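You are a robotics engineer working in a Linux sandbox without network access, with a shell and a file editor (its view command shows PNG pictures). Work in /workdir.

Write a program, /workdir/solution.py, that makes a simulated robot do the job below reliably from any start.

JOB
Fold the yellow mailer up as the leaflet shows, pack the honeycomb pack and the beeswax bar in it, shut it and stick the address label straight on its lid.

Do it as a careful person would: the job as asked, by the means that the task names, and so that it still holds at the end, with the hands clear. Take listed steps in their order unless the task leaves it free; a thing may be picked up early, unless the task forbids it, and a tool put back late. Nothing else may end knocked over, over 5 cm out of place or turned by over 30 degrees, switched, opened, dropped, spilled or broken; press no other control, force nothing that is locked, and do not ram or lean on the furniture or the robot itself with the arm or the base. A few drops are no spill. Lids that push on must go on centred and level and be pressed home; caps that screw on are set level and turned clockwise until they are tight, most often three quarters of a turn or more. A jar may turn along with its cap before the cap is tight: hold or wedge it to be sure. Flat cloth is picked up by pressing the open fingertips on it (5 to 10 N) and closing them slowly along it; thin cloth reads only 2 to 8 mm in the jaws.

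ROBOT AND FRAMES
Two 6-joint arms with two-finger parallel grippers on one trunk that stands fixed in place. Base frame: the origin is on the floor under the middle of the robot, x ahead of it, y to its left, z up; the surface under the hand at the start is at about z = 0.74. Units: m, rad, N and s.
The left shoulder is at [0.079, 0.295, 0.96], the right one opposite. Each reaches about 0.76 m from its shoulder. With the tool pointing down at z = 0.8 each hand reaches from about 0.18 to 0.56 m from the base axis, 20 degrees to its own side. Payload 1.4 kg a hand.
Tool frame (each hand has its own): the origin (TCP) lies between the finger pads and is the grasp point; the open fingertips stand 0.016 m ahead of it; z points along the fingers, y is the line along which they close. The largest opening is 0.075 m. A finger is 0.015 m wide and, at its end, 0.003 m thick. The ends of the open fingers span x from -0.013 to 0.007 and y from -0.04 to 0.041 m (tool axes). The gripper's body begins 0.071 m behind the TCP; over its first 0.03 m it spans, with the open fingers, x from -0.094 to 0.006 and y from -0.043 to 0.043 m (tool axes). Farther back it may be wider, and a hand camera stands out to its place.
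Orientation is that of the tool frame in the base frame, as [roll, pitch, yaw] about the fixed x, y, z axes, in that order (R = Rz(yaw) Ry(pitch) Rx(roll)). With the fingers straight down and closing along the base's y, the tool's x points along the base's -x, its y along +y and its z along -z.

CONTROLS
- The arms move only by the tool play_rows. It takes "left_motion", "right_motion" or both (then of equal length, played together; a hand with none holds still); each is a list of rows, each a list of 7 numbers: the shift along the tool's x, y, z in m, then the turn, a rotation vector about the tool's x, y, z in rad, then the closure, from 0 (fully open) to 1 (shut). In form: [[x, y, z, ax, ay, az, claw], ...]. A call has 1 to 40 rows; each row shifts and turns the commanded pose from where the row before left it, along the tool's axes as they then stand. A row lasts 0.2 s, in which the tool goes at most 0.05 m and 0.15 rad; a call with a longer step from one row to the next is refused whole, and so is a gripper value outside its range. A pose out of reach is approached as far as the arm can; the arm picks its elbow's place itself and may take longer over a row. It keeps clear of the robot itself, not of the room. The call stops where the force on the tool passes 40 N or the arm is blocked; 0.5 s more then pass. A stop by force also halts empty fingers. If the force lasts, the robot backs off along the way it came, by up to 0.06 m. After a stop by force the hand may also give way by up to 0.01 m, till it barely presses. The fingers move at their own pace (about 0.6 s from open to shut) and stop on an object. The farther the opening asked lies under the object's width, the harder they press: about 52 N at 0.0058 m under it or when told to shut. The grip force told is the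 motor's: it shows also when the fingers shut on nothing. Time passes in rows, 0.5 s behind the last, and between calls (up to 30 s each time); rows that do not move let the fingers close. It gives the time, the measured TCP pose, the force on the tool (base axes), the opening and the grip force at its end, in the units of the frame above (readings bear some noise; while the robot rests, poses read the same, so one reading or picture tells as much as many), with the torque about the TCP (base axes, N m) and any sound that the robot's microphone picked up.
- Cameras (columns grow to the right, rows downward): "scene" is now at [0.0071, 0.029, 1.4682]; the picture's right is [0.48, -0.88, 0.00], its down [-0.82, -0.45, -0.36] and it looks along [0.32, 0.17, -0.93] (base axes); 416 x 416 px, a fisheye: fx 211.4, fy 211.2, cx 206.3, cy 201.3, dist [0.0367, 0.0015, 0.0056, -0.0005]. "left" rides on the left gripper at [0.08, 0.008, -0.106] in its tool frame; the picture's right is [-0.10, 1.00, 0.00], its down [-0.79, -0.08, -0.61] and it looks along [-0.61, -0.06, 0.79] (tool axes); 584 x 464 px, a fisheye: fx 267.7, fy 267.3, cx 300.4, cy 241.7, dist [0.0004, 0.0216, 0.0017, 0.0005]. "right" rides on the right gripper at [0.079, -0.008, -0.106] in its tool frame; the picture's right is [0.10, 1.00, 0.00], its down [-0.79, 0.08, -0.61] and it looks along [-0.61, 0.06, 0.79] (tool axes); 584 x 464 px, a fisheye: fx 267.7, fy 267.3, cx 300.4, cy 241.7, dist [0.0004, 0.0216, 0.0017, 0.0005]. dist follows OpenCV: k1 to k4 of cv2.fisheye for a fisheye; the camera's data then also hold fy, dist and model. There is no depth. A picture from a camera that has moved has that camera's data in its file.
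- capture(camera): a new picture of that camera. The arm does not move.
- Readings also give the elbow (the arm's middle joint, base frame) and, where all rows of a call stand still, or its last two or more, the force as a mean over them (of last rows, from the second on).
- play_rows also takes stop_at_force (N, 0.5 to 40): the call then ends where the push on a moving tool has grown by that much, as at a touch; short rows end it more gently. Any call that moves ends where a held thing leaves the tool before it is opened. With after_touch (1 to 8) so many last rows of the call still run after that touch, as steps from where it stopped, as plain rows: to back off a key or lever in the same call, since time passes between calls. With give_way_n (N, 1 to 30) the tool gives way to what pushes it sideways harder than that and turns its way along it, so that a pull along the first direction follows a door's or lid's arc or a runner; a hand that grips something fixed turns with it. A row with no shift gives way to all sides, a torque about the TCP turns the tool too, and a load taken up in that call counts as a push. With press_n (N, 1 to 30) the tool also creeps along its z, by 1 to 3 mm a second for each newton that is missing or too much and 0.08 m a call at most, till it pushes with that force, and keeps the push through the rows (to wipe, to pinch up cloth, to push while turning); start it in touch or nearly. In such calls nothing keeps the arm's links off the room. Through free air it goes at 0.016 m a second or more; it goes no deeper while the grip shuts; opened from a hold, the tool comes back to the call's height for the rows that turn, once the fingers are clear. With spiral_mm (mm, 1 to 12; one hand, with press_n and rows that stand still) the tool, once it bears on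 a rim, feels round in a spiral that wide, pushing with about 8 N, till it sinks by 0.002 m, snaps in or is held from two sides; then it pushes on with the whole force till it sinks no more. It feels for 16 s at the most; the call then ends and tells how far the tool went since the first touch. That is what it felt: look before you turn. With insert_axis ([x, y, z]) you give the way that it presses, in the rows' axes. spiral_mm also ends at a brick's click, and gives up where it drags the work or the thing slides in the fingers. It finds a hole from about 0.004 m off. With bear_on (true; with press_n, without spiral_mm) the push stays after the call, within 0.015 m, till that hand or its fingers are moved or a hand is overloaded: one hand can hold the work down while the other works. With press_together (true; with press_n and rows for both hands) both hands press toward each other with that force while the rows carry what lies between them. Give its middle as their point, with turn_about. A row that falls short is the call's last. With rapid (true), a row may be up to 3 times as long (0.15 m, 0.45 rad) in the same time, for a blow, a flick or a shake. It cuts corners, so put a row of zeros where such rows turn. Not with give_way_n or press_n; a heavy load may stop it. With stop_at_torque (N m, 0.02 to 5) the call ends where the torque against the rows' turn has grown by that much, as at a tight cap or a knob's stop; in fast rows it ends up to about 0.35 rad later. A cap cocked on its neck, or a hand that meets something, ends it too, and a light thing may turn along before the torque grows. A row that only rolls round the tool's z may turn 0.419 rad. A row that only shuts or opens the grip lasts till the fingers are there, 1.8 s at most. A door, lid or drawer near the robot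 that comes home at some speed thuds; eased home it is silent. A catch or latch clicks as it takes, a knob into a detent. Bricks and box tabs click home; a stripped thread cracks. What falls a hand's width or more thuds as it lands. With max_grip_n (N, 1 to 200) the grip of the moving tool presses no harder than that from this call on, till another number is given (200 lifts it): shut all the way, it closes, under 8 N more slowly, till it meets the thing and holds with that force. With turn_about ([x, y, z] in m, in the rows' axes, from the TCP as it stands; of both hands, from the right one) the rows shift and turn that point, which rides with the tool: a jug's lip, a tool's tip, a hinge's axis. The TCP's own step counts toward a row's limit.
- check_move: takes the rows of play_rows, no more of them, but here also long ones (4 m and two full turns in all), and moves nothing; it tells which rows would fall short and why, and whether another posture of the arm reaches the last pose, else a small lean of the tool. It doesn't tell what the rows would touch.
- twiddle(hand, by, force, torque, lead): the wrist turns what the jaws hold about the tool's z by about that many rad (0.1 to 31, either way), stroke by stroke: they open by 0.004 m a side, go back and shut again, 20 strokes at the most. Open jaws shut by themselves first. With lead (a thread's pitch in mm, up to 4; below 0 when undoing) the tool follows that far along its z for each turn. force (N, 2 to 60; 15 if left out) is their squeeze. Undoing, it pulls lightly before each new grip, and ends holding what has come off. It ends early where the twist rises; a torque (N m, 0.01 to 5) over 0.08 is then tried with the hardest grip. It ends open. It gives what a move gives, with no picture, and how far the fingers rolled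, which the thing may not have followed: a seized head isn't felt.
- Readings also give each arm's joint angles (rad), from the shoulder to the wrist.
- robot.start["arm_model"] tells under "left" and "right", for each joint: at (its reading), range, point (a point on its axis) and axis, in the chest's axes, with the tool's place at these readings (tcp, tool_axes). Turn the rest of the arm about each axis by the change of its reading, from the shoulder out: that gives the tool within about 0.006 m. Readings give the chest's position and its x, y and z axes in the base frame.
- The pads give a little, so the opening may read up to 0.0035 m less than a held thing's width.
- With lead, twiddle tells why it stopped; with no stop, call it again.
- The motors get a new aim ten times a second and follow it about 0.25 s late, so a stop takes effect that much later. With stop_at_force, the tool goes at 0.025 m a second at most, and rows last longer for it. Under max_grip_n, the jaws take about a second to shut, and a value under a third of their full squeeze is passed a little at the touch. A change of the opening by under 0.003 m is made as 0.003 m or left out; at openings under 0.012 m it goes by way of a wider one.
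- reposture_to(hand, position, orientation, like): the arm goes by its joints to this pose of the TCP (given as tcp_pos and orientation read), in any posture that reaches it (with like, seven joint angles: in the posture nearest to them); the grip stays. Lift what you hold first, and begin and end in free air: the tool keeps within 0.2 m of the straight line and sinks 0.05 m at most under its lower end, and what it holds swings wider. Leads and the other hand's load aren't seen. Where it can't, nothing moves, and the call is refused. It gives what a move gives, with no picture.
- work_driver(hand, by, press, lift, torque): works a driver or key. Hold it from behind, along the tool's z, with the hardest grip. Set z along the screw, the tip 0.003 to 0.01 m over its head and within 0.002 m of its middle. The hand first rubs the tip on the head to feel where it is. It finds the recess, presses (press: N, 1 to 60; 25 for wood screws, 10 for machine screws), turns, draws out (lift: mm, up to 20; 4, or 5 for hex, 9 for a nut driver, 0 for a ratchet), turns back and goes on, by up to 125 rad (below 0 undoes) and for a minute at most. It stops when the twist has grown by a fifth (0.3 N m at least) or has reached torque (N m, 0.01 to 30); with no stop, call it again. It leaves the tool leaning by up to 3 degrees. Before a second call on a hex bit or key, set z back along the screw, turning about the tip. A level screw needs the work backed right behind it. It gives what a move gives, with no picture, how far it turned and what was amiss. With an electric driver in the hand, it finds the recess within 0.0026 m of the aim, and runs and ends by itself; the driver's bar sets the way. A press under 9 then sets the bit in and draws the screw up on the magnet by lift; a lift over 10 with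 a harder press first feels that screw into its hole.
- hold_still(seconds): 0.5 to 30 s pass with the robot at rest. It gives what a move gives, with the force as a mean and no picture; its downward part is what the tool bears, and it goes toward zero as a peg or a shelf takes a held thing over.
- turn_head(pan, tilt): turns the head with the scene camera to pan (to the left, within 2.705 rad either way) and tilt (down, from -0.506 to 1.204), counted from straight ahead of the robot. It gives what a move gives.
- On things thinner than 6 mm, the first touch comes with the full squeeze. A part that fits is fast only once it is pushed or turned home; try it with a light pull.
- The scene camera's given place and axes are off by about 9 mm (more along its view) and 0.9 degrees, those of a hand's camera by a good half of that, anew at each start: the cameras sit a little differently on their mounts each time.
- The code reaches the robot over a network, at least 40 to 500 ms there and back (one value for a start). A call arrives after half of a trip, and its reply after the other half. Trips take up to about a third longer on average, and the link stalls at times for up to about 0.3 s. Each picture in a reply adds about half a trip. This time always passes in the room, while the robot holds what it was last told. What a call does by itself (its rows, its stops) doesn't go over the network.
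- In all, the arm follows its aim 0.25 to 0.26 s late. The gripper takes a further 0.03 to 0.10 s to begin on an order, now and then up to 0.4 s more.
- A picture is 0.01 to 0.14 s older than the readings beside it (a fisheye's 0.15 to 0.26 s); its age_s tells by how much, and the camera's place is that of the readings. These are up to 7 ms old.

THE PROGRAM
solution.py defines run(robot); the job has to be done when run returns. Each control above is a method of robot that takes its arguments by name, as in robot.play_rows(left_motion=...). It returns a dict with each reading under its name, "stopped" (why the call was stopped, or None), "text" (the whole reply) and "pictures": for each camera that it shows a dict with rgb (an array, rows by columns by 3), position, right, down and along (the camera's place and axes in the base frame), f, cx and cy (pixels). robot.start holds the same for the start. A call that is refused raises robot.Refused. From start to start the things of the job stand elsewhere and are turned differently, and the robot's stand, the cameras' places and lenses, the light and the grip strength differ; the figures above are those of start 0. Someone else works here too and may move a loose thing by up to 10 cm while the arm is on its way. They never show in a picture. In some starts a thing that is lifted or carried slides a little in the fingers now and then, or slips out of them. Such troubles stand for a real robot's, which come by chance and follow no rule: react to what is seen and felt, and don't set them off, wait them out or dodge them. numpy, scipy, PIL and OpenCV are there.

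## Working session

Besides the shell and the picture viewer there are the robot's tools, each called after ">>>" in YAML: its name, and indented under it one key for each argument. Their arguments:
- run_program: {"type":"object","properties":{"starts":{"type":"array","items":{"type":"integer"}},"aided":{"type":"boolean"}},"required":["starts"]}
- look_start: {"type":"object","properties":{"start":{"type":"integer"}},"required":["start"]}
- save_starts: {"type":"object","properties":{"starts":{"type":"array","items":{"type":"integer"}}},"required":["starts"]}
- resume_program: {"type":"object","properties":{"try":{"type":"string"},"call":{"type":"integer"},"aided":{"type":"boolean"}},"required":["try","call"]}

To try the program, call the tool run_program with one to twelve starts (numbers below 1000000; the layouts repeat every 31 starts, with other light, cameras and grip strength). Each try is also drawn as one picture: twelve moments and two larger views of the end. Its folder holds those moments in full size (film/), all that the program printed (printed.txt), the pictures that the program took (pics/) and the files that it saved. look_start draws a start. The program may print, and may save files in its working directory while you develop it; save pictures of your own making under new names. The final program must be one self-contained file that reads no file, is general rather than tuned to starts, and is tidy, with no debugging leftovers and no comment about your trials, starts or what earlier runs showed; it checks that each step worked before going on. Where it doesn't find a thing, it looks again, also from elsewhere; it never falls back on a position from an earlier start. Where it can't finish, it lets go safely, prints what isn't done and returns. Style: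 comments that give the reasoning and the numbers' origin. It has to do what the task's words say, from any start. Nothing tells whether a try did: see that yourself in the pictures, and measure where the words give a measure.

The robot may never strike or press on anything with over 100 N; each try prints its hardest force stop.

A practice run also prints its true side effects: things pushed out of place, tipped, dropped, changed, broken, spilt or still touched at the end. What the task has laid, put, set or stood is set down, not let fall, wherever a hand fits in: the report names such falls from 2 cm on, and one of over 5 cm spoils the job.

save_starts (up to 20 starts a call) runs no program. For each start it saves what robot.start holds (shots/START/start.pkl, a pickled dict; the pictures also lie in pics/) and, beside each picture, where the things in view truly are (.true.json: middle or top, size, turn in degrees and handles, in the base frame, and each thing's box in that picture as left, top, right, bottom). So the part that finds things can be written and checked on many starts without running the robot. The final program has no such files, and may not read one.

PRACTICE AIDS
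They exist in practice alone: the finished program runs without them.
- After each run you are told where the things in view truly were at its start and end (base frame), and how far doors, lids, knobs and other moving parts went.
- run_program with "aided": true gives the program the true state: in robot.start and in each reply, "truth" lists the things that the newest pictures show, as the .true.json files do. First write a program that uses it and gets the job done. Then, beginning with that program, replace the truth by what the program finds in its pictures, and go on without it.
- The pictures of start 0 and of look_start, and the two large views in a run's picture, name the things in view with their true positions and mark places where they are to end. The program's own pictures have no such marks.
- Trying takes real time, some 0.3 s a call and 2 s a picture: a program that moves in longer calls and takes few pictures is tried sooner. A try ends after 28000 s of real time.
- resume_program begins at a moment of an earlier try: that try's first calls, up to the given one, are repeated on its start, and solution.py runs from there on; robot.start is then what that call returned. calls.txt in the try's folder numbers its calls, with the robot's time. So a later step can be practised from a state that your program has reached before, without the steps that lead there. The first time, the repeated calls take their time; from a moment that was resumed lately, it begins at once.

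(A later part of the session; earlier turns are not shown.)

>>> run_program:
  starts: [3100,3101,3102,3103,3104,3105,3106,3107,3108,3109,3110,3111]

```text
start 3100: the program ran to its end; ended at 1243 s after 548 calls; force stops 0; side effects: none; picture: runs/075_start3100/film.png
truly, at the start (base frame, m): yellow mailer middle [0.403, 0.11, 0.741], turned 177.0 degrees; honeycomb pack middle [0.457, 0.314, 0.753], turned 162.0 degrees; yellow mailer inside top [0.403, 0.106, 0.743], turned 177.0 degrees; beeswax bar middle [0.412, 0.455, 0.75], turned 39.0 degrees; address label middle [0.436, -0.332, 0.815], turned -115.0 degrees; yellow mailer right back ear middle [0.278, 0.029, 0.741], turned to 0.0 degrees (shut 90.0, open 0.0); yellow mailer right lid wing middle [0.287, -0.06, 0.741], turned to 0.0 degrees (shut 90.0, open 0.0); yellow mailer right outer wall middle [0.276, 0.116, 0.741], turned to -0.0 degrees (shut 90.0, open 0.0); yellow mailer right wall top middle [0.244, 0.118, 0.741], turned to -0.0 degrees (shut 90.0, open 0.0); yellow mailer back wall middle [0.399, 0.022, 0.741], turned to -0.0 degrees (shut 90.0, open 0.0); yellow mailer lid middle [0.395, -0.064, 0.741], turned to -0.0 degrees (shut 90.0, open 0.0); yellow mailer right inner wall middle [0.212, 0.119, 0.741], turned to -0.0 degrees (shut 90.0, open 0.0); yellow mailer tuck flap middle [0.391, -0.147, 0.741], turned to -0.0 degrees (shut 90.0, open 0.0); yellow mailer right front ear middle [0.286, 0.202, 0.741], turned to -0.0 degrees (shut 90.0, open 0.0); yellow mailer front wall middle [0.407, 0.198, 0.741], turned to 0.0 degrees (shut 90.0, open 0.0); yellow mailer left lid wing middle [0.503, -0.071, 0.741], turned to 0.0 degrees (shut 90.0, open 0.0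)
truly, at the end (base frame, m): yellow mailer middle [0.388, 0.074, 0.741], turned -49.0 degrees; address label middle [0.399, 0.058, 0.799], turned -50.0 degrees; label feeder middle [0.475, -0.351, 0.777], turned -115.0 degrees; yellow mailer left wall top middle [0.325, 0.146, 0.8], turned to 90.2 degrees (shut 90.0, open 0.0); suction nozzle middle [0.4, 0.866, 0.765], turned -90.0 degrees; yellow mailer left outer wall middle [0.323, 0.148, 0.771], turned to 89.5 degrees (shut 90.0, open 0.0)
truly, parts that move: yellow mailer right back ear turns from 90 (shut) to 0 (open) degrees: 0 at the start, 0 to 156 on the way, 89.5 at the end; yellow mailer right lid wing turns from 90 (shut) to 0 (open) degrees: 0 at the start, 0 to 165.4 on the way, 96 at the end; yellow mailer right outer wall turns from 90 (shut) to 0 (open) degrees: -0 at the start, -0 to 90.5 on the way, 89.5 at the end; yellow mailer right wall top turns from 90 (shut) to 0 (open) degrees: -0 at the start, -0 to 98.9 on the way, 92.7 at the end; yellow mailer back wall turns from 90 (shut) to 0 (open) degrees: -0 at the start, -1.2 to 91.3 on the way, 91 at the end; yellow mailer lid turns from 90 (shut) to 0 (open) degrees: -0 at the start, -0.6 to 91.3 on the way, 91.3 at the end; yellow mailer right inner wall turns from 90 (shut) to 0 (open) degrees: -0 at the start, -0 to 111.1 on the way, 86.5 at the end; yellow mailer tuck flap turns from 90 (shut) to 0 (open) degrees: -0 at the start, -0.1 to 116 on the way, 88.3 at the end
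The mailer is folded, packed, shut and labelled.

start 3101: the program ran to its end; ended at 1292 s after 584 calls; force stops 0; side effects: none; picture: runs/075_start3101/film.png
truly, at the start (base frame, m): yellow mailer middle [0.43, -0.004, 0.741], turned -122.0 degrees; honeycomb pack middle [0.416, 0.325, 0.753], turned 175.0 degrees; yellow mailer inside top [0.433, -0.006, 0.743], turned -122.0 degrees; beeswax bar middle [0.222, 0.326, 0.75], turned 5.0 degrees; address label middle [0.377, -0.308, 0.815], turned -109.0 degrees; label feeder middle [0.418, -0.322, 0.777], turned -109.0 degrees; yellow mailer left front ear middle [0.42, 0.144, 0.741], turned to -0.0 degrees (shut 90.0, open 0.0); yellow mailer front wall middle [0.355, 0.042, 0.741], turned to 0.0 degrees (shut 90.0, open 0.0); yellow mailer right inner wall middle [0.328, -0.167, 0.741], turned to 0.0 degrees (shut 90.0, open 0.0); yellow mailer left outer wall middle [0.497, 0.104, 0.741], turned to -0.0 degrees (shut 90.0, open 0.0); yellow mailer right front ear middle [0.292, -0.061, 0.741], turned to -0.0 degrees (shut 90.0, open 0.0); yellow mailer left wall top middle [0.514, 0.131, 0.741], turned to 0.0 degrees (shut 90.0, open 0.0); yellow mailer right wall top middle [0.345, -0.14, 0.741], turned to 0.0 degrees (shut 90.0, open 0.0); yellow mailer left inner wall middle [0.531, 0.158, 0.741], turned to 0.0 degrees (shut 90.0, open 0.0); yellow mailer right back ear middle [0.439, -0.153, 0.741], turned to 0.0 degrees (shut 90.0, open 0.0); yellow mailer right outer wall middle [0.362, -0.112, 0.741], turned to -0.0 degrees (shut 90.0, open 0.0)
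truly, at the end (base frame, m): yellow mailer middle [0.387, 0.066, 0.741], turned -49.0 degrees; address label middle [0.403, 0.05, 0.799], turned -50.0 degrees; label feeder middle [0.418, -0.322, 0.777], turned -109.0 degrees; yellow mailer left wall top middle [0.324, 0.138, 0.799], turned to 92.1 degrees (shut 90.0, open 0.0); yellow mailer left outer wall middle [0.322, 0.14, 0.771], turned to 89.5 degrees (shut 90.0, open 0.0)
truly, parts that move: yellow mailer left front ear turns from 90 (shut) to 0 (open) degrees: -0 at the start, -27.2 to 155.8 on the way, 89.6 at the end; yellow mailer front wall turns from 90 (shut) to 0 (open) degrees: 0 at the start, 0 to 146.1 on the way, 89.3 at the end; yellow mailer right inner wall turns from 90 (shut) to 0 (open) degrees: 0 at the start, -0.1 to 110.5 on the way, 85.4 at the end; yellow mailer left outer wall turns from 90 (shut) to 0 (open) degrees: -0 at the start, -0 to 90.4 on the way, 89.5 at the end; yellow mailer right front ear turns from 90 (shut) to 0 (open) degrees: -0 at the start, -27.2 to 155.1 on the way, 89.6 at the end; yellow mailer left wall top turns from 90 (shut) to 0 (open) degrees: 0 at the start, -0.3 to 99.1 on the way, 92.1 at the end; yellow mailer right wall top turns from 90 (shut) to 0 (open) degrees: 0 at the start, 0 to 99.2 on the way, 93.8 at the end; yellow mailer left inner wall turns from 90 (shut) to 0 (open) degrees: 0 at the start, 0 to 103.2 on the way, 87.1 at the end
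Trying again: a thing has slipped out of the fingers
Trying again: the bar is not where it was
The mailer is folded, packed, shut and labelled.

start 3102: the program ran to its end; ended at 1320 s after 567 calls; force stops 0; side effects: none; picture: runs/075_start3102/film.png
truly, at the start (base frame, m): yellow mailer middle [0.474, 0.051, 0.741], turned 158.0 degrees; honeycomb pack middle [0.474, 0.35, 0.753], turned -31.0 degrees; yellow mailer inside top [0.473, 0.047, 0.743], turned 158.0 degrees; beeswax bar middle [0.667, 0.22, 0.75], turned -119.0 degrees; address label middle [0.629, -0.255, 0.815], turned -87.0 degrees; yellow mailer right lid wing middle [0.309, -0.072, 0.741], turned to 0.0 degrees (shut 90.0, open 0.0); yellow mailer lid middle [0.41, -0.111, 0.741], turned to -0.0 degrees (shut 90.0, open 0.0); yellow mailer right back ear middle [0.33, 0.015, 0.741], turned to 0.0 degrees (shut 90.0, open 0.0); yellow mailer tuck flap middle [0.379, -0.188, 0.741], turned to -0.0 degrees (shut 90.0, open 0.0); yellow mailer back wall middle [0.442, -0.031, 0.741], turned to -0.0 degrees (shut 90.0, open 0.0); yellow mailer right front ear middle [0.394, 0.176, 0.741], turned to -0.0 degrees (shut 90.0, open 0.0); yellow mailer right inner wall middle [0.296, 0.122, 0.741], turned to -0.0 degrees (shut 90.0, open 0.0); yellow mailer right wall top middle [0.326, 0.11, 0.741], turned to -0.0 degrees (shut 90.0, open 0.0); yellow mailer right outer wall middle [0.356, 0.098, 0.741], turned to -0.0 degrees (shut 90.0, open 0.0); yellow mailer left lid wing middle [0.51, -0.152, 0.741], turned to 0.0 degrees (shut 90.0, open 0.0); yellow mailer left back ear middle [0.555, -0.074, 0.741], turned to 0.0 degrees (shut 90.0, open 0.0)
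truly, at the end (base frame, m): yellow mailer middle [0.41, 0.065, 0.741], turned -50.0 degrees; address label middle [0.426, 0.047, 0.799], turned -51.0 degrees; yellow mailer left wall top middle [0.349, 0.139, 0.799], turned to 91.1 degrees (shut 90.0, open 0.0)
truly, parts that move: yellow mailer right lid wing turns from 90 (shut) to 0 (open) degrees: 0 at the start, 0 to 165.6 on the way, 96.1 at the end; yellow mailer lid turns from 90 (shut) to 0 (open) degrees: -0 at the start, -0.5 to 91.2 on the way, 91.2 at the end; yellow mailer right back ear turns from 90 (shut) to 0 (open) degrees: 0 at the start, 0 to 154.1 on the way, 89.5 at the end; yellow mailer tuck flap turns from 90 (shut) to 0 (open) degrees: -0 at the start, -0.6 to 120.5 on the way, 88.4 at the end; yellow mailer back wall turns from 90 (shut) to 0 (open) degrees: -0 at the start, -0.1 to 91.3 on the way, 91.1 at the end; yellow mailer right front ear turns from 90 (shut) to 0 (open) degrees: -0 at the start, -27.9 to 154.8 on the way, 89.6 at the end; yellow mailer right inner wall turns from 90 (shut) to 0 (open) degrees: -0 at the start, -0 to 105.9 on the way, 86.4 at the end; yellow mailer right wall top turns from 90 (shut) to 0 (open) degrees: -0 at the start, -0.1 to 99.3 on the way, 92.9 at the end
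The mailer is folded, packed, shut and labelled.

start 3103: the program ran to its end; ended at 1246 s after 548 calls; force stops 0; side effects: none; picture: runs/075_start3103/film.png
truly, at the start (base frame, m): yellow mailer middle [0.495, 0.037, 0.741], turned -47.0 degrees; honeycomb pack middle [0.453, 0.489, 0.753], turned 28.0 degrees; yellow mailer inside top [0.498, 0.04, 0.743], turned -47.0 degrees; beeswax bar middle [0.498, 0.331, 0.75], turned -99.0 degrees; address label middle [0.438, -0.233, 0.815], turned -81.0 degrees; label feeder middle [0.48, -0.226, 0.777], turned -81.0 degrees; yellow mailer right front ear middle [0.514, -0.11, 0.741], turned to -0.0 degrees (shut 90.0, open 0.0)
truly, at the end (base frame, m): yellow mailer middle [0.414, 0.059, 0.741], turned -50.0 degrees; address label middle [0.427, 0.041, 0.799], turned -50.0 degrees; yellow mailer left wall top middle [0.353, 0.132, 0.799], turned to 92.9 degrees (shut 90.0, open 0.0); yellow mailer left outer wall middle [0.35, 0.135, 0.771], turned to 89.5 degrees (shut 90.0, open 0.0)
truly, parts that move: yellow mailer right front ear turns from 90 (shut) to 0 (open) degrees: -0 at the start, -27.7 to 155.8 on the way, 89.6 at the end; yellow mailer left inner wall turns from 90 (shut) to 0 (open) degrees: 0 at the start, 0 to 100.1 on the way, 86.4 at the end; yellow mailer left back ear turns from 90 (shut) to 0 (open) degrees: 0 at the start, 0 to 151.6 on the way, 89.5 at the end; yellow mailer left lid wing turns from 90 (shut) to 0 (open) degrees: 0 at the start, 0 to 166.4 on the way, 96.7 at the end; yellow mailer left outer wall turns from 90 (shut) to 0 (open) degrees: -0 at the start, -0 to 90.4 on the way, 89.5 at the end; yellow mailer left wall top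 turns from 90 (shut) to 0 (open) degrees: 0 at the start, -0.3 to 98.5 on the way, 92.9 at the end; yellow mailer back wall turns from 90 (shut) to 0 (open) degrees: -0 at the start, -1.5 to 91.3 on the way, 91.1 at the end; yellow mailer lid turns from 90 (shut) to 0 (open) degrees: -0 at the start, -2.9 to 91.2 on the way, 91.2 at the end
The mailer is folded, packed, shut and labelled.

start 3104: the program ran to its end; ended at 1148 s after 528 calls; force stops 0; side effects: none; picture: runs/075_start3104/film.png
truly, at the start (base frame, m): yellow mailer middle [0.395, -0.03, 0.741], turned -84.0 degrees; honeycomb pack middle [0.286, 0.279, 0.753], turned -176.0 degrees; yellow mailer inside top [0.399, -0.03, 0.743], turned -84.0 degrees; beeswax bar middle [0.433, 0.297, 0.75], turned 156.0 degrees; address label middle [0.427, -0.411, 0.815], turned -71.0 degrees; yellow mailer right front ear middle [0.321, -0.159, 0.741], turned to -0.0 degrees (shut 90.0, open 0.0); yellow mailer left front ear middle [0.297, 0.082, 0.741], turned to -0.0 degrees (shut 90.0, open 0.0); yellow mailer left wall top middle [0.379, 0.129, 0.741], turned to 0.0 degrees (shut 90.0, open 0.0); yellow mailer left outer wall middle [0.382, 0.097, 0.741], turned to -0.0 degrees (shut 90.0, open 0.0); yellow mailer left inner wall middle [0.376, 0.161, 0.741], turned to 0.0 degrees (shut 90.0, open 0.0); yellow mailer front wall middle [0.308, -0.039, 0.741], turned to 0.0 degrees (shut 90.0, open 0.0); yellow mailer right outer wall middle [0.408, -0.157, 0.741], turned to -0.0 degrees (shut 90.0, open 0.0); yellow mailer right wall top middle [0.411, -0.189, 0.741], turned to 0.0 degrees (shut 90.0, open 0.0); yellow mailer right inner wall middle [0.415, -0.221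, 0.741], turned to 0.0 degrees (shut 90.0, open 0.0); yellow mailer left back ear middle [0.469, 0.099, 0.741], turned to 0.0 degrees (shut 90.0, open 0.0); yellow mailer right back ear middle [0.494, -0.142, 0.741], turned to 0.0 degrees (shut 90.0, open 0.0)
truly, at the end (base frame, m): yellow mailer middle [0.387, 0.079, 0.741], turned -48.0 degrees; address label middle [0.4, 0.065, 0.799], turned -48.0 degrees; label feeder middle [0.467, -0.397, 0.777], turned -71.0 degrees; suction nozzle middle [0.4, 0.766, 0.765], turned -90.0 degrees; yellow mailer left wall top middle [0.323, 0.149, 0.799], turned to 92.8 degrees (shut 90.0, open 0.0); yellow mailer left outer wall middle [0.32, 0.152, 0.771], turned to 89.5 degrees (shut 90.0, open 0.0)
truly, parts that move: yellow mailer right front ear turns from 90 (shut) to 0 (open) degrees: -0 at the start, -21.7 to 154.4 on the way, 89.6 at the end; yellow mailer left front ear turns from 90 (shut) to 0 (open) degrees: -0 at the start, -21.7 to 155.8 on the way, 89.6 at the end; yellow mailer left wall top turns from 90 (shut) to 0 (open) degrees: 0 at the start, 0 to 98.6 on the way, 92.8 at the end; yellow mailer left outer wall turns from 90 (shut) to 0 (open) degrees: -0 at the start, -0 to 90.4 on the way, 89.5 at the end; yellow mailer left inner wall turns from 90 (shut) to 0 (open) degrees: 0 at the start, 0 to 103.1 on the way, 86.5 at the end; yellow mailer front wall turns from 90 (shut) to 0 (open) degrees: 0 at the start, 0 to 144.1 on the way, 89.3 at the end; yellow mailer right outer wall turns from 90 (shut) to 0 (open) degrees: -0 at the start, -0 to 90.5 on the way, 89.5 at the end; yellow mailer right wall top turns from 90 (shut) to 0 (open) degrees: 0 at the start, -0.2 to 98.8 on the way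, 90.2 at the end
The mailer is folded, packed, shut and labelled.

start 3105: the program ran to its end; ended at 1312 s after 530 calls; force stops 0; side effects: none; picture: runs/075_start3105/film.png
truly, at the start (base frame, m): yellow mailer middle [0.462, 0.065, 0.741], turned 159.0 degrees; honeycomb pack middle [0.324, 0.332, 0.753], turned 130.0 degrees; yellow mailer inside top [0.46, 0.061, 0.743], turned 159.0 degrees; beeswax bar middle [0.475, 0.266, 0.75], turned 71.0 degrees; address label middle [0.432, -0.396, 0.815], turned -102.0 degrees; yellow mailer right lid wing middle [0.298, -0.06, 0.741], turned to 0.0 degrees (shut 90.0, open 0.0); yellow mailer lid middle [0.399, -0.098, 0.741], turned to -0.0 degrees (shut 90.0, open 0.0); yellow mailer tuck flap middle [0.37, -0.175, 0.741], turned to -0.0 degrees (shut 90.0, open 0.0); yellow mailer right front ear middle [0.38, 0.189, 0.741], turned to -0.0 degrees (shut 90.0, open 0.0); yellow mailer right wall top middle [0.312, 0.122, 0.741], turned to 0.0 degrees (shut 90.0, open 0.0); yellow mailer right inner wall middle [0.283, 0.134, 0.741], turned to 0.0 degrees (shut 90.0, open 0.0); yellow mailer right outer wall middle [0.343, 0.111, 0.741], turned to -0.0 degrees (shut 90.0, open 0.0); yellow mailer right back ear middle [0.318, 0.027, 0.741], turned to 0.0 degrees (shut 90.0, open 0.0); yellow mailer back wall middle [0.43, -0.017, 0.741], turned to -0.0 degrees (shut 90.0, open 0.0); yellow mailer left lid wing middle [0.5, -0.138, 0.741], turned to 0.0 degrees (shut 90.0, open 0.0); yellow mailer front wall middle [0.493, 0.147, 0.741], turned to 0.0 degrees (shut 90.0, open 0.0)
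truly, at the end (base frame, m): yellow mailer middle [0.384, 0.071, 0.741], turned -48.0 degrees; address label middle [0.398, 0.053, 0.799], turned -49.0 degrees; label feeder middle [0.474, -0.404, 0.777], turned -102.0 degrees; suction nozzle middle [0.4, 0.816, 0.765], turned -90.0 degrees; yellow mailer left wall top middle [0.32, 0.142, 0.799], turned to 92.9 degrees (shut 90.0, open 0.0); yellow mailer left outer wall middle [0.318, 0.144, 0.771], turned to 89.5 degrees (shut 90.0, open 0.0)
truly, parts that move: yellow mailer right lid wing turns from 90 (shut) to 0 (open) degrees: 0 at the start, 0 to 163.3 on the way, 95 at the end; yellow mailer lid turns from 90 (shut) to 0 (open) degrees: -0 at the start, -0.5 to 91.2 on the way, 91.2 at the end; yellow mailer tuck flap turns from 90 (shut) to 0 (open) degrees: -0 at the start, -0.4 to 121.8 on the way, 88.6 at the end; yellow mailer right front ear turns from 90 (shut) to 0 (open) degrees: -0 at the start, -26.5 to 155.2 on the way, 89.6 at the end; yellow mailer right wall top turns from 90 (shut) to 0 (open) degrees: 0 at the start, 0 to 98.8 on the way, 90.6 at the end; yellow mailer right inner wall turns from 90 (shut) to 0 (open) degrees: 0 at the start, -0.1 to 103.6 on the way, 88.7 at the end; yellow mailer right outer wall turns from 90 (shut) to 0 (open) degrees: -0 at the start, -0 to 90.5 on the way, 89.5 at the end; yellow mailer right back ear turns from 90 (shut) to 0 (open) degrees: 0 at the start, 0 to 154.8 on the way, 89.5 at the end
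The mailer is folded, packed, shut and labelled.

start 3106: the program ran to its end; ended at 1344 s after 570 calls; force stops 0; side effects: none; picture: runs/075_start3106/film.png
truly, at the start (base frame, m): yellow mailer middle [0.455, 0.0, 0.741], turned 50.0 degrees; honeycomb pack middle [0.476, 0.297, 0.753], turned 178.0 degrees; yellow mailer inside top [0.452, 0.003, 0.743], turned 50.0 degrees; beeswax bar middle [0.348, 0.326, 0.75], turned -1.0 degrees; address label middle [0.408, -0.382, 0.815], turned -119.0 degrees; yellow mailer right lid wing middle [0.391, 0.197, 0.741], turned to 0.0 degrees (shut 90.0, open 0.0); yellow mailer lid middle [0.322, 0.113, 0.741], turned to -0.0 degrees (shut 90.0, open 0.0); yellow mailer tuck flap middle [0.259, 0.167, 0.741], turned to -0.0 degrees (shut 90.0, open 0.0); yellow mailer right back ear middle [0.467, 0.149, 0.741], turned to 0.0 degrees (shut 90.0, open 0.0); yellow mailer back wall middle [0.388, 0.057, 0.741], turned to -0.0 degrees (shut 90.0, open 0.0); yellow mailer left back ear middle [0.311, -0.036, 0.741], turned to 0.0 degrees (shut 90.0, open 0.0); yellow mailer left inner wall middle [0.331, -0.146, 0.741], turned to 0.0 degrees (shut 90.0, open 0.0); yellow mailer left wall top middle [0.352, -0.122, 0.741], turned to 0.0 degrees (shut 90.0, open 0.0); yellow mailer left lid wing middle [0.251, 0.031, 0.741], turned to 0.0 degrees (shut 90.0, open 0.0); yellow mailer left outer wall middle [0.373, -0.097, 0.741], turned to -0.0 degrees (shut 90.0, open 0.0); yellow mailer right outer wall middle [0.538, 0.098, 0.741], turned to -0.0 degrees (shut 90.0, open 0.0)
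truly, at the end (base frame, m): yellow mailer middle [0.402, 0.058, 0.741], turned -50.0 degrees; address label middle [0.42, 0.038, 0.799], turned -50.0 degrees; label feeder middle [0.445, -0.403, 0.777], turned -119.0 degrees; suction nozzle middle [0.45, 0.816, 0.765], turned -90.0 degrees; yellow mailer left wall top middle [0.34, 0.13, 0.799], turned to 90.5 degrees (shut 90.0, open 0.0)
truly, parts that move: yellow mailer right lid wing turns from 90 (shut) to 0 (open) degrees: 0 at the start, 0 to 162.4 on the way, 94.4 at the end; yellow mailer lid turns from 90 (shut) to 0 (open) degrees: -0 at the start, -0.9 to 91.3 on the way, 91.2 at the end; yellow mailer tuck flap turns from 90 (shut) to 0 (open) degrees: -0 at the start, -0.1 to 120.5 on the way, 88.3 at the end; yellow mailer right back ear turns from 90 (shut) to 0 (open) degrees: 0 at the start, 0 to 151.8 on the way, 89.5 at the end; yellow mailer back wall turns from 90 (shut) to 0 (open) degrees: -0 at the start, -0.8 to 91.3 on the way, 91.1 at the end; yellow mailer left back ear turns from 90 (shut) to 0 (open) degrees: 0 at the start, -0.1 to 152.5 on the way, 89.5 at the end; yellow mailer left inner wall turns from 90 (shut) to 0 (open) degrees: 0 at the start, 0 to 109.4 on the way, 88.8 at the end; yellow mailer left wall top turns from 90 (shut) to 0 (open) degrees: 0 at the start, -0.2 to 99 on the way, 90.5 at the end
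The mailer is folded, packed, shut and labelled.

start 3107: the program ran to its end; ended at 1409 s after 536 calls; force stops 0; side effects: none; picture: runs/075_start3107/film.png
truly, at the start (base frame, m): yellow mailer middle [0.447, 0.04, 0.741], turned -18.0 degrees; honeycomb pack middle [0.546, 0.441, 0.753], turned 32.0 degrees; yellow mailer inside top [0.448, 0.044, 0.743], turned -18.0 degrees; beeswax bar middle [0.297, 0.312, 0.75], turned -65.0 degrees; address label middle [0.345, -0.26, 0.815], turned -75.0 degrees; yellow mailer left front ear middle [0.306, -0.006, 0.741], turned to -0.0 degrees (shut 90.0, open 0.0); yellow mailer left wall top middle [0.295, 0.089, 0.741], turned to 0.0 degrees (shut 90.0, open 0.0); yellow mailer left outer wall middle [0.326, 0.079, 0.741], turned to -0.0 degrees (shut 90.0, open 0.0); yellow mailer left inner wall middle [0.265, 0.099, 0.741], turned to 0.0 degrees (shut 90.0, open 0.0); yellow mailer front wall middle [0.421, -0.043, 0.741], turned to 0.0 degrees (shut 90.0, open 0.0); yellow mailer left lid wing middle [0.398, 0.24, 0.741], turned to 0.0 degrees (shut 90.0, open 0.0); yellow mailer left back ear middle [0.358, 0.16, 0.741], turned to 0.0 degrees (shut 90.0, open 0.0); label feeder middle [0.386, -0.249, 0.777], turned -75.0 degrees; yellow mailer lid middle [0.5, 0.206, 0.741], turned to -0.0 degrees (shut 90.0, open 0.0); yellow mailer back wall middle [0.474, 0.124, 0.741], turned to -0.0 degrees (shut 90.0, open 0.0); yellow mailer tuck flap middle [0.526, 0.285, 0.741], turned to -0.0 degrees (shut 90.0, open 0.0)
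truly, at the end (base frame, m): yellow mailer middle [0.384, 0.071, 0.741], turned -46.0 degrees; address label middle [0.399, 0.055, 0.799], turned -46.0 degrees; label feeder middle [0.386, -0.249, 0.777], turned -75.0 degrees; yellow mailer left wall top middle [0.317, 0.139, 0.799], turned to 93.1 degrees (shut 90.0, open 0.0); yellow mailer left outer wall middle [0.315, 0.142, 0.771], turned to 89.5 degrees (shut 90.0, open 0.0)
truly, parts that move: yellow mailer left front ear turns from 90 (shut) to 0 (open) degrees: -0 at the start, -27.3 to 155.4 on the way, 89.6 at the end; yellow mailer left wall top turns from 90 (shut) to 0 (open) degrees: 0 at the start, 0 to 99 on the way, 93.1 at the end; yellow mailer left outer wall turns from 90 (shut) to 0 (open) degrees: -0 at the start, -0 to 90.4 on the way, 89.5 at the end; yellow mailer left inner wall turns from 90 (shut) to 0 (open) degrees: 0 at the start, 0 to 106.4 on the way, 86.1 at the end; yellow mailer front wall turns from 90 (shut) to 0 (open) degrees: 0 at the start, 0 to 146.1 on the way, 89.3 at the end; yellow mailer left lid wing turns from 90 (shut) to 0 (open) degrees: 0 at the start, 0 to 166 on the way, 96.3 at the end; yellow mailer left back ear turns from 90 (shut) to 0 (open) degrees: 0 at the start, 0 to 150.9 on the way, 89.5 at the end; yellow mailer lid turns from 90 (shut) to 0 (open) degrees: -0 at the start, -1.2 to 91.3 on the way, 91.3 at the end
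The mailer is folded, packed, shut and labelled.

start 3108: the program ran to its end; ended at 1552 s after 621 calls; force stops 0; side effects: none; picture: runs/075_start3108/film.png
truly, at the start (base frame, m): yellow mailer middle [0.393, 0.112, 0.741], turned 117.0 degrees; honeycomb pack middle [0.553, 0.401, 0.753], turned 6.0 degrees; yellow mailer inside top [0.39, 0.111, 0.743], turned 117.0 degrees; beeswax bar middle [0.4, 0.381, 0.75], turned -61.0 degrees; address label middle [0.326, -0.194, 0.815], turned -73.0 degrees; yellow mailer left lid wing middle [0.285, -0.063, 0.741], turned to 0.0 degrees (shut 90.0, open 0.0); yellow mailer lid middle [0.238, 0.034, 0.741], turned to -0.0 degrees (shut 90.0, open 0.0); yellow mailer back wall middle [0.315, 0.073, 0.741], turned to -0.0 degrees (shut 90.0, open 0.0); yellow mailer left back ear middle [0.37, -0.035, 0.741], turned to 0.0 degrees (shut 90.0, open 0.0); yellow mailer tuck flap middle [0.164, -0.003, 0.741], turned to -0.0 degrees (shut 90.0, open 0.0); label feeder middle [0.367, -0.182, 0.777], turned -73.0 degrees; yellow mailer right lid wing middle [0.188, 0.13, 0.741], turned to 0.0 degrees (shut 90.0, open 0.0); yellow mailer left outer wall middle [0.451, -0.002, 0.741], turned to -0.0 degrees (shut 90.0, open 0.0); yellow mailer right inner wall middle [0.307, 0.284, 0.741], turned to 0.0 degrees (shut 90.0, open 0.0); yellow mailer right wall top middle [0.322, 0.255, 0.741], turned to 0.0 degrees (shut 90.0, open 0.0); yellow mailer left wall top middle [0.465, -0.03, 0.741], turned to 0.0 degrees (shut 90.0, open 0.0)
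truly, at the end (base frame, m): yellow mailer middle [0.381, 0.069, 0.741], turned -49.0 degrees; address label middle [0.394, 0.051, 0.799], turned -49.0 degrees; label feeder middle [0.367, -0.182, 0.777], turned -73.0 degrees; yellow mailer left wall top middle [0.319, 0.141, 0.8], turned to 89.0 degrees (shut 90.0, open 0.0); yellow mailer left outer wall middle [0.317, 0.144, 0.771], turned to 89.5 degrees (shut 90.0, open 0.0)
truly, parts that move: yellow mailer left lid wing turns from 90 (shut) to 0 (open) degrees: 0 at the start, 0 to 163.3 on the way, 95 at the end; yellow mailer lid turns from 90 (shut) to 0 (open) degrees: -0 at the start, -1.3 to 91.2 on the way, 91.2 at the end; yellow mailer back wall turns from 90 (shut) to 0 (open) degrees: -0 at the start, -0.1 to 91.3 on the way, 91.1 at the end; yellow mailer left back ear turns from 90 (shut) to 0 (open) degrees: 0 at the start, 0 to 151.5 on the way, 89.5 at the end; yellow mailer tuck flap turns from 90 (shut) to 0 (open) degrees: -0 at the start, -0.3 to 122.3 on the way, 88.6 at the end; yellow mailer right lid wing turns from 90 (shut) to 0 (open) degrees: 0 at the start, 0 to 164.8 on the way, 95.9 at the end; yellow mailer left outer wall turns from 90 (shut) to 0 (open) degrees: -0 at the start, -0 to 90.4 on the way, 89.5 at the end; yellow mailer right inner wall turns from 90 (shut) to 0 (open) degrees: 0 at the start, -2.8 to 110.1 on the way, 86.6 at the end
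Trying again: the pack is not where it was
The mailer is folded, packed, shut and labelled.

start 3109: the program ran to its end; ended at 1178 s after 537 calls; force stops 0; side effects: none; picture: runs/075_start3109/film.png
truly, at the start (base frame, m): yellow mailer middle [0.401, -0.023, 0.741], turned -131.0 degrees; honeycomb pack middle [0.389, 0.322, 0.753], turned -110.0 degrees; yellow mailer inside top [0.404, -0.026, 0.743], turned -131.0 degrees; beeswax bar middle [0.54, 0.26, 0.75], turned -31.0 degrees; address label middle [0.46, -0.429, 0.815], turned -55.0 degrees; yellow mailer right outer wall middle [0.318, -0.119, 0.741], turned to -0.0 degrees (shut 90.0, open 0.0); yellow mailer right wall top middle [0.296, -0.143, 0.741], turned to 0.0 degrees (shut 90.0, open 0.0); yellow mailer right front ear middle [0.256, -0.057, 0.741], turned to -0.0 degrees (shut 90.0, open 0.0); yellow mailer right inner wall middle [0.275, -0.167, 0.741], turned to 0.0 degrees (shut 90.0, open 0.0); yellow mailer right back ear middle [0.387, -0.171, 0.741], turned to 0.0 degrees (shut 90.0, open 0.0); yellow mailer front wall middle [0.335, 0.035, 0.741], turned to 0.0 degrees (shut 90.0, open 0.0); yellow mailer back wall middle [0.468, -0.081, 0.741], turned to -0.0 degrees (shut 90.0, open 0.0); yellow mailer right lid wing middle [0.462, -0.22, 0.741], turned to 0.0 degrees (shut 90.0, open 0.0); yellow mailer lid middle [0.533, -0.138, 0.741], turned to -0.0 degrees (shut 90.0, open 0.0); yellow mailer left outer wall middle [0.485, 0.073, 0.741], turned to -0.0 degrees (shut 90.0, open 0.0); yellow mailer left front ear middle [0.416, 0.125, 0.741], turned to -0.0 degrees (shut 90.0, open 0.0)
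truly, at the end (base frame, m): yellow mailer middle [0.381, 0.063, 0.741], turned -47.0 degrees; address label middle [0.394, 0.049, 0.799], turned -48.0 degrees; label feeder middle [0.495, -0.404, 0.777], turned -55.0 degrees; suction nozzle middle [0.45, 0.816, 0.765], turned -90.0 degrees; yellow mailer left wall top middle [0.317, 0.133, 0.8], turned to 90.3 degrees (shut 90.0, open 0.0)
truly, parts that move: yellow mailer right outer wall turns from 90 (shut) to 0 (open) degrees: -0 at the start, -0 to 90.4 on the way, 89.5 at the end; yellow mailer right wall top turns from 90 (shut) to 0 (open) degrees: 0 at the start, -0.1 to 98.8 on the way, 92.9 at the end; yellow mailer right front ear turns from 90 (shut) to 0 (open) degrees: -0 at the start, -25.2 to 155.4 on the way, 89.6 at the end; yellow mailer right inner wall turns from 90 (shut) to 0 (open) degrees: 0 at the start, 0 to 105.7 on the way, 86.3 at the end; yellow mailer right back ear turns from 90 (shut) to 0 (open) degrees: 0 at the start, 0 to 155.1 on the way, 89.5 at the end; yellow mailer front wall turns from 90 (shut) to 0 (open) degrees: 0 at the start, 0 to 145.4 on the way, 89.3 at the end; yellow mailer back wall turns from 90 (shut) to 0 (open) degrees: -0 at the start, -0.1 to 91.3 on the way, 91.1 at the end; yellow mailer right lid wing turns from 90 (shut) to 0 (open) degrees: 0 at the start, 0 to 168 on the way, 96.2 at the end
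The mailer is folded, packed, shut and labelled.

start 3110: the program ran to its end; ended at 1145 s after 509 calls; force stops 0; side effects: none; picture: runs/075_start3110/film.png
truly, at the start (base frame, m): yellow mailer middle [0.377, 0.179, 0.741], turned -81.0 degrees; honeycomb pack middle [0.388, 0.483, 0.753], turned -52.0 degrees; yellow mailer inside top [0.381, 0.18, 0.743], turned -81.0 degrees; beeswax bar middle [0.497, 0.451, 0.75], turned 52.0 degrees; address label middle [0.386, -0.244, 0.815], turned -74.0 degrees; yellow mailer right front ear middle [0.311, 0.045, 0.741], turned to -0.0 degrees (shut 90.0, open 0.0); yellow mailer right outer wall middle [0.398, 0.053, 0.741], turned to -0.0 degrees (shut 90.0, open 0.0); yellow mailer right wall top middle [0.403, 0.021, 0.741], turned to 0.0 degrees (shut 90.0, open 0.0); yellow mailer right inner wall middle [0.408, -0.01, 0.741], turned to 0.0 degrees (shut 90.0, open 0.0); yellow mailer front wall middle [0.291, 0.165, 0.741], turned to 0.0 degrees (shut 90.0, open 0.0); yellow mailer left front ear middle [0.272, 0.284, 0.741], turned to -0.0 degrees (shut 90.0, open 0.0); yellow mailer left outer wall middle [0.357, 0.305, 0.741], turned to -0.0 degrees (shut 90.0, open 0.0); yellow mailer left wall top middle [0.352, 0.337, 0.741], turned to 0.0 degrees (shut 90.0, open 0.0); yellow mailer right back ear middle [0.482, 0.073, 0.741], turned to 0.0 degrees (shut 90.0, open 0.0); yellow mailer left inner wall middle [0.347, 0.368, 0.741], turned to 0.0 degrees (shut 90.0, open 0.0); yellow mailer back wall middle [0.464, 0.193, 0.741], turned to -0.0 degrees (shut 90.0, open 0.0)
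truly, at the end (base frame, m): yellow mailer middle [0.385, 0.174, 0.741], turned -88.0 degrees; honeycomb pack middle [0.388, 0.483, 0.753], turned -52.0 degrees; yellow mailer inside top [0.389, 0.174, 0.743], turned -88.0 degrees; beeswax bar middle [0.497, 0.451, 0.75], turned 52.0 degrees; address label middle [0.386, -0.244, 0.815], turned -74.0 degrees; yellow mailer left wall top middle [0.382, 0.269, 0.8], turned to 85.1 degrees (shut 90.0, open 0.0); yellow mailer left lid wing middle [0.443, 0.284, 0.858], turned to 0.0 degrees (shut 90.0, open 0.0); yellow mailer left front ear middle [0.349, 0.268, 0.77], turned to 89.5 degrees (shut 90.0, open 0.0); yellow mailer left outer wall middle [0.382, 0.273, 0.771], turned to 89.5 degrees (shut 90.0, open 0.0); yellow mailer left inner wall middle [0.382, 0.265, 0.772], turned to 94.2 degrees (shut 90.0, open 0.0); yellow mailer left back ear middle [0.415, 0.27, 0.77], turned to 89.5 degrees (shut 90.0, open 0.0); label feeder middle [0.427, -0.233, 0.777], turned -74.0 degrees; yellow mailer tuck flap middle [0.448, 0.176, 0.94], turned to -0.0 degrees (shut 90.0, open 0.0); yellow mailer front wall middle [0.325, 0.172, 0.77], turned to 89.1 degrees (shut 90.0, open 0.0); yellow mailer lid middle [0.446, 0.176, 0.857], turned to -0.1 degrees (shut 90.0, open 0.0)
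truly, parts that move: yellow mailer right front ear turns from 90 (shut) to 0 (open) degrees: -0 at the start, -27.9 to 155.5 on the way, 89.4 at the end; yellow mailer right outer wall turns from 90 (shut) to 0 (open) degrees: -0 at the start, -0.1 to 90.5 on the way, 52 at the end; yellow mailer right wall top turns from 90 (shut) to 0 (open) degrees: 0 at the start, -0.6 to 60.7 on the way, 34.4 at the end; yellow mailer right inner wall turns from 90 (shut) to 0 (open) degrees: 0 at the start, -1.8 to 130 on the way, 69.4 at the end; yellow mailer front wall turns from 90 (shut) to 0 (open) degrees: 0 at the start, 0 to 146.9 on the way, 89.1 at the end; yellow mailer left front ear turns from 90 (shut) to 0 (open) degrees: -0 at the start, -27.9 to 154.8 on the way, 89.5 at the end; yellow mailer left outer wall turns from 90 (shut) to 0 (open) degrees: -0 at the start, -0 to 90.4 on the way, 89.5 at the end; yellow mailer left wall top turns from 90 (shut) to 0 (open) degrees: 0 at the start, 0 to 99.1 on the way, 85.1 at the end
Stopped: the card springs back. Not done: lock the right side; press the sides home; pack the goods; fold the wings; fold the tuck flap; shut the lid; turn the box for the label; stick the label on.

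start 3111: the program ran to its end; ended at 1169 s after 537 calls; force stops 0; side effects: none; picture: runs/075_start3111/film.png
truly, at the start (base frame, m): yellow mailer middle [0.444, -0.156, 0.741], turned -121.0 degrees; honeycomb pack middle [0.57, 0.262, 0.753], turned 104.0 degrees; yellow mailer inside top [0.448, -0.158, 0.743], turned -121.0 degrees; beeswax bar middle [0.428, 0.095, 0.75], turned 24.0 degrees; address label middle [0.473, -0.472, 0.815], turned -70.0 degrees; yellow mailer right front ear middle [0.308, -0.216, 0.741], turned to -0.0 degrees (shut 90.0, open 0.0); yellow mailer right wall top middle [0.362, -0.293, 0.741], turned to 0.0 degrees (shut 90.0, open 0.0); yellow mailer right outer wall middle [0.379, -0.266, 0.741], turned to -0.0 degrees (shut 90.0, open 0.0); yellow mailer right inner wall middle [0.346, -0.321, 0.741], turned to 0.0 degrees (shut 90.0, open 0.0); yellow mailer front wall middle [0.369, -0.111, 0.741], turned to 0.0 degrees (shut 90.0, open 0.0); yellow mailer right back ear middle [0.456, -0.305, 0.741], turned to 0.0 degrees (shut 90.0, open 0.0); yellow mailer back wall middle [0.52, -0.201, 0.741], turned to -0.0 degrees (shut 90.0, open 0.0); yellow mailer right lid wing middle [0.539, -0.339, 0.741], turned to 0.0 degrees (shut 90.0, open 0.0); label feeder middle [0.513, -0.457, 0.777], turned -70.0 degrees; yellow mailer left front ear middle [0.432, -0.008, 0.741], turned to -0.0 degrees (shut 90.0, open 0.0); yellow mailer left outer wall middle [0.509, -0.047, 0.741], turned to -0.0 degrees (shut 90.0, open 0.0)
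truly, at the end (base frame, m): yellow mailer middle [0.415, 0.064, 0.741], turned -50.0 degrees; address label middle [0.426, 0.046, 0.799], turned -51.0 degrees; label feeder middle [0.513, -0.457, 0.777], turned -70.0 degrees; suction nozzle middle [0.5, 0.766, 0.765], turned -90.0 degrees; yellow mailer left wall top middle [0.354, 0.137, 0.8], turned to 89.1 degrees (shut 90.0, open 0.0)
truly, parts that move: yellow mailer right front ear turns from 90 (shut) to 0 (open) degrees: -0 at the start, -24.9 to 154.9 on the way, 89.6 at the end; yellow mailer right wall top turns from 90 (shut) to 0 (open) degrees: 0 at the start, 0 to 99.4 on the way, 90.3 at the end; yellow mailer right outer wall turns from 90 (shut) to 0 (open) degrees: -0 at the start, -0 to 90.4 on the way, 89.5 at the end; yellow mailer right inner wall turns from 90 (shut) to 0 (open) degrees: 0 at the start, 0 to 108.1 on the way, 89 at the end; yellow mailer front wall turns from 90 (shut) to 0 (open) degrees: 0 at the start, 0 to 145.3 on the way, 89.3 at the end; yellow mailer right back ear turns from 90 (shut) to 0 (open) degrees: 0 at the start, 0 to 154 on the way, 89.5 at the end; yellow mailer back wall turns from 90 (shut) to 0 (open) degrees: -0 at the start, -0.7 to 91.3 on the way, 91.1 at the end; yellow mailer right lid wing turns from 90 (shut) to 0 (open) degrees: 0 at the start, 0 to 164.5 on the way, 95.2 at the end
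The mailer is folded, packed, shut and labelled.
```

View /workdir/runs/075_start3110/film.png

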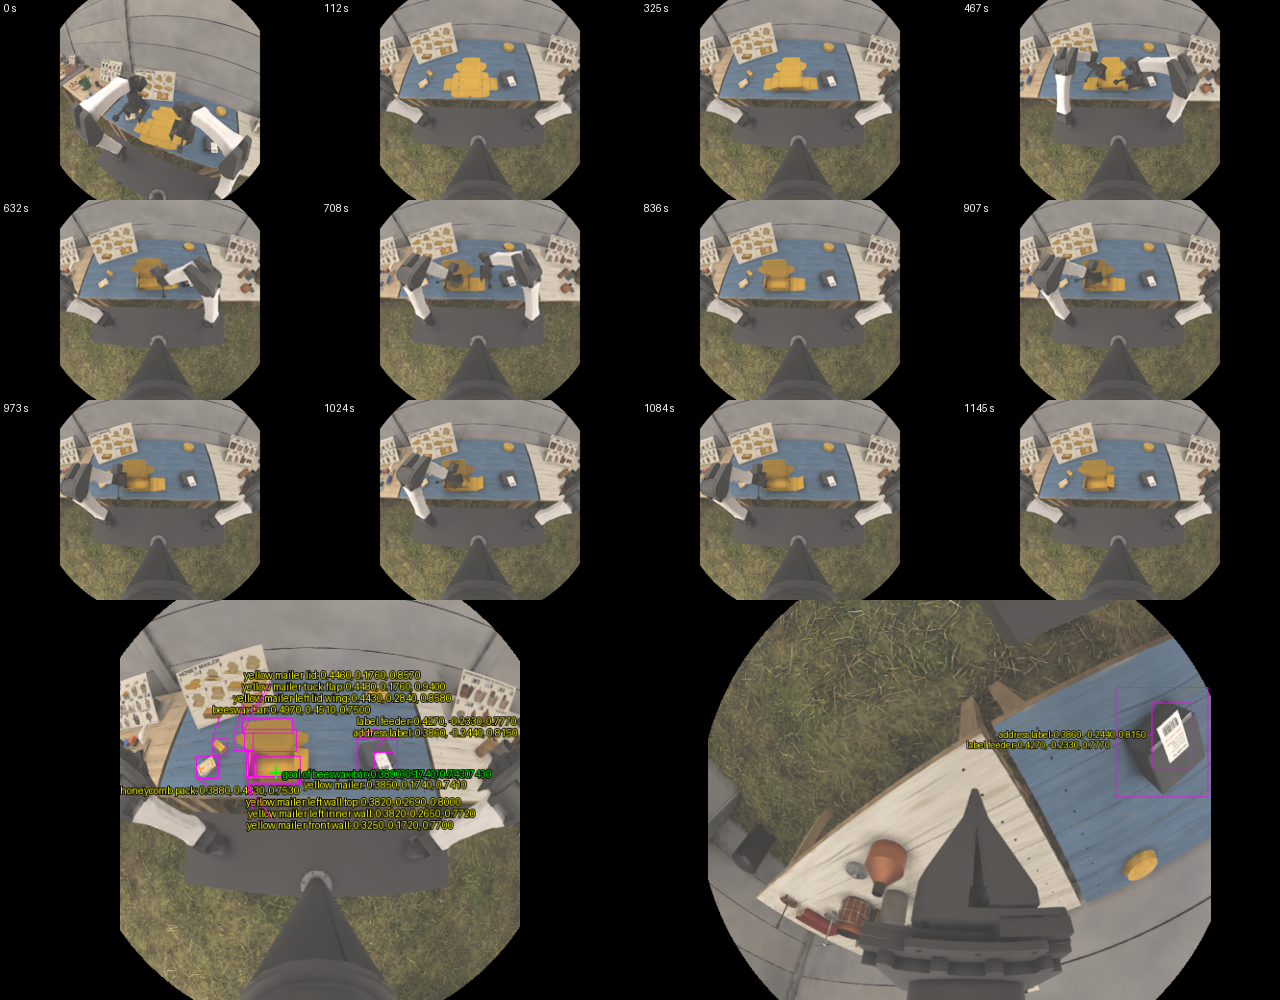

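```bash
cd /workdir/runs/075_start3110; ls; ls pics | wc -l; ls film; wc -l calls.txt; sed -n 1,3p calls.txt; sed -n 270,400p calls.txt | cut -c1-150
```

```text
calls.txt
film
film.png
pics
printed.txt
solution.py
204
00_0s.png
01_112s.png
02_325s.png
03_467s.png
04_632s.png
05_708s.png
06_836s.png
07_907s.png
08_973s.png
09_1024s.png
10_1084s.png
11_1145s.png
509 calls.txt
1 0.8 s reposture_to
2 1.8 s reposture_to
3 3.3 s turn_head
270 626.4 s play_rows
271 630.3 s play_rows
272 632.3 s play_rows
273 633.6 s play_rows
274 638.7 s play_rows
275 638.9 s capture
276 645.8 s play_rows
277 646.0 s capture
278 647.4 s play_rows
279 648.7 s play_rows
280 651.6 s play_rows
281 653.1 s play_rows
282 654.6 s play_rows
283 658.2 s play_rows
284 658.4 s capture
285 666.3 s play_rows
286 666.5 s capture
287 668.9 s play_rows
288 671.0 s play_rows
289 671.2 s capture
290 676.0 s play_rows
291 677.3 s play_rows
292 679.0 s play_rows
293 680.1 s play_rows
294 682.3 s play_rows
295 684.7 s play_rows
296 686.4 s play_rows
297 688.1 s play_rows
298 689.8 s play_rows
299 691.0 s play_rows
300 693.1 s play_rows
301 695.4 s play_rows
302 697.2 s play_rows
303 699.0 s play_rows
304 700.6 s play_rows
305 701.8 s play_rows
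306 703.9 s play_rows
307 706.2 s play_rows
308 707.9 s play_rows
309 708.8 s play_rows
310 710.9 s play_rows
311 717.2 s play_rows
312 722.2 s play_rows
313 722.4 s capture
314 726.1 s play_rows
315 726.4 s capture
316 728.0 s play_rows
317 729.3 s play_rows
318 731.0 s play_rows
319 731.2 s capture
320 736.2 s play_rows
321 737.5 s play_rows
322 739.5 s play_rows
323 740.6 s play_rows
324 742.1 s play_rows
325 744.6 s play_rows
326 748.0 s play_rows
327 751.2 s play_rows
328 753.3 s play_rows
329 754.7 s play_rows
330 756.0 s play_rows
331 757.9 s play_rows
332 759.3 s play_rows
333 763.1 s play_rows
334 769.6 s play_rows
335 769.8 s capture
336 780.0 s play_rows
337 780.2 s capture
338 782.5 s play_rows
339 784.6 s play_rows
340 784.7 s capture
341 789.6 s play_rows
342 791.0 s play_rows
343 792.7 s play_rows
344 793.8 s play_rows
345 795.9 s play_rows
346 798.3 s play_rows
347 800.0 s play_rows
348 801.7 s play_rows
349 803.5 s play_rows
350 804.6 s play_rows
351 806.7 s play_rows
352 809.0 s play_rows
353 810.7 s play_rows
354 812.5 s play_rows
355 814.2 s play_rows
356 815.4 s play_rows
357 817.5 s play_rows
358 819.8 s play_rows
359 821.5 s play_rows
360 822.5 s play_rows
361 824.6 s play_rows
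362 830.8 s play_rows
363 835.7 s play_rows
364 835.9 s capture
365 839.7 s play_rows
366 839.9 s capture
367 841.3 s play_rows
368 842.7 s play_rows
369 844.4 s play_rows
370 844.6 s capture
371 849.4 s play_rows
372 850.7 s play_rows
373 852.6 s play_rows
374 853.8 s play_rows
375 855.3 s play_rows
376 857.8 s play_rows
377 861.1 s play_rows
378 864.3 s play_rows
379 866.5 s play_rows
380 867.8 s play_rows
381 869.1 s play_rows
382 871.1 s play_rows
383 872.4 s play_rows
384 876.1 s play_rows
385 882.2 s play_rows
386 882.4 s capture
387 887.4 s play_rows
388 887.6 s capture
389 889.1 s play_rows
390 890.4 s play_rows
391 891.7 s play_rows
392 893.2 s play_rows
393 894.5 s play_rows
394 898.2 s play_rows
395 898.4 s capture
396 906.9 s play_rows
397 907.0 s capture
398 909.3 s play_rows
399 910.4 s play_rows
400 912.5 s play_rows
```

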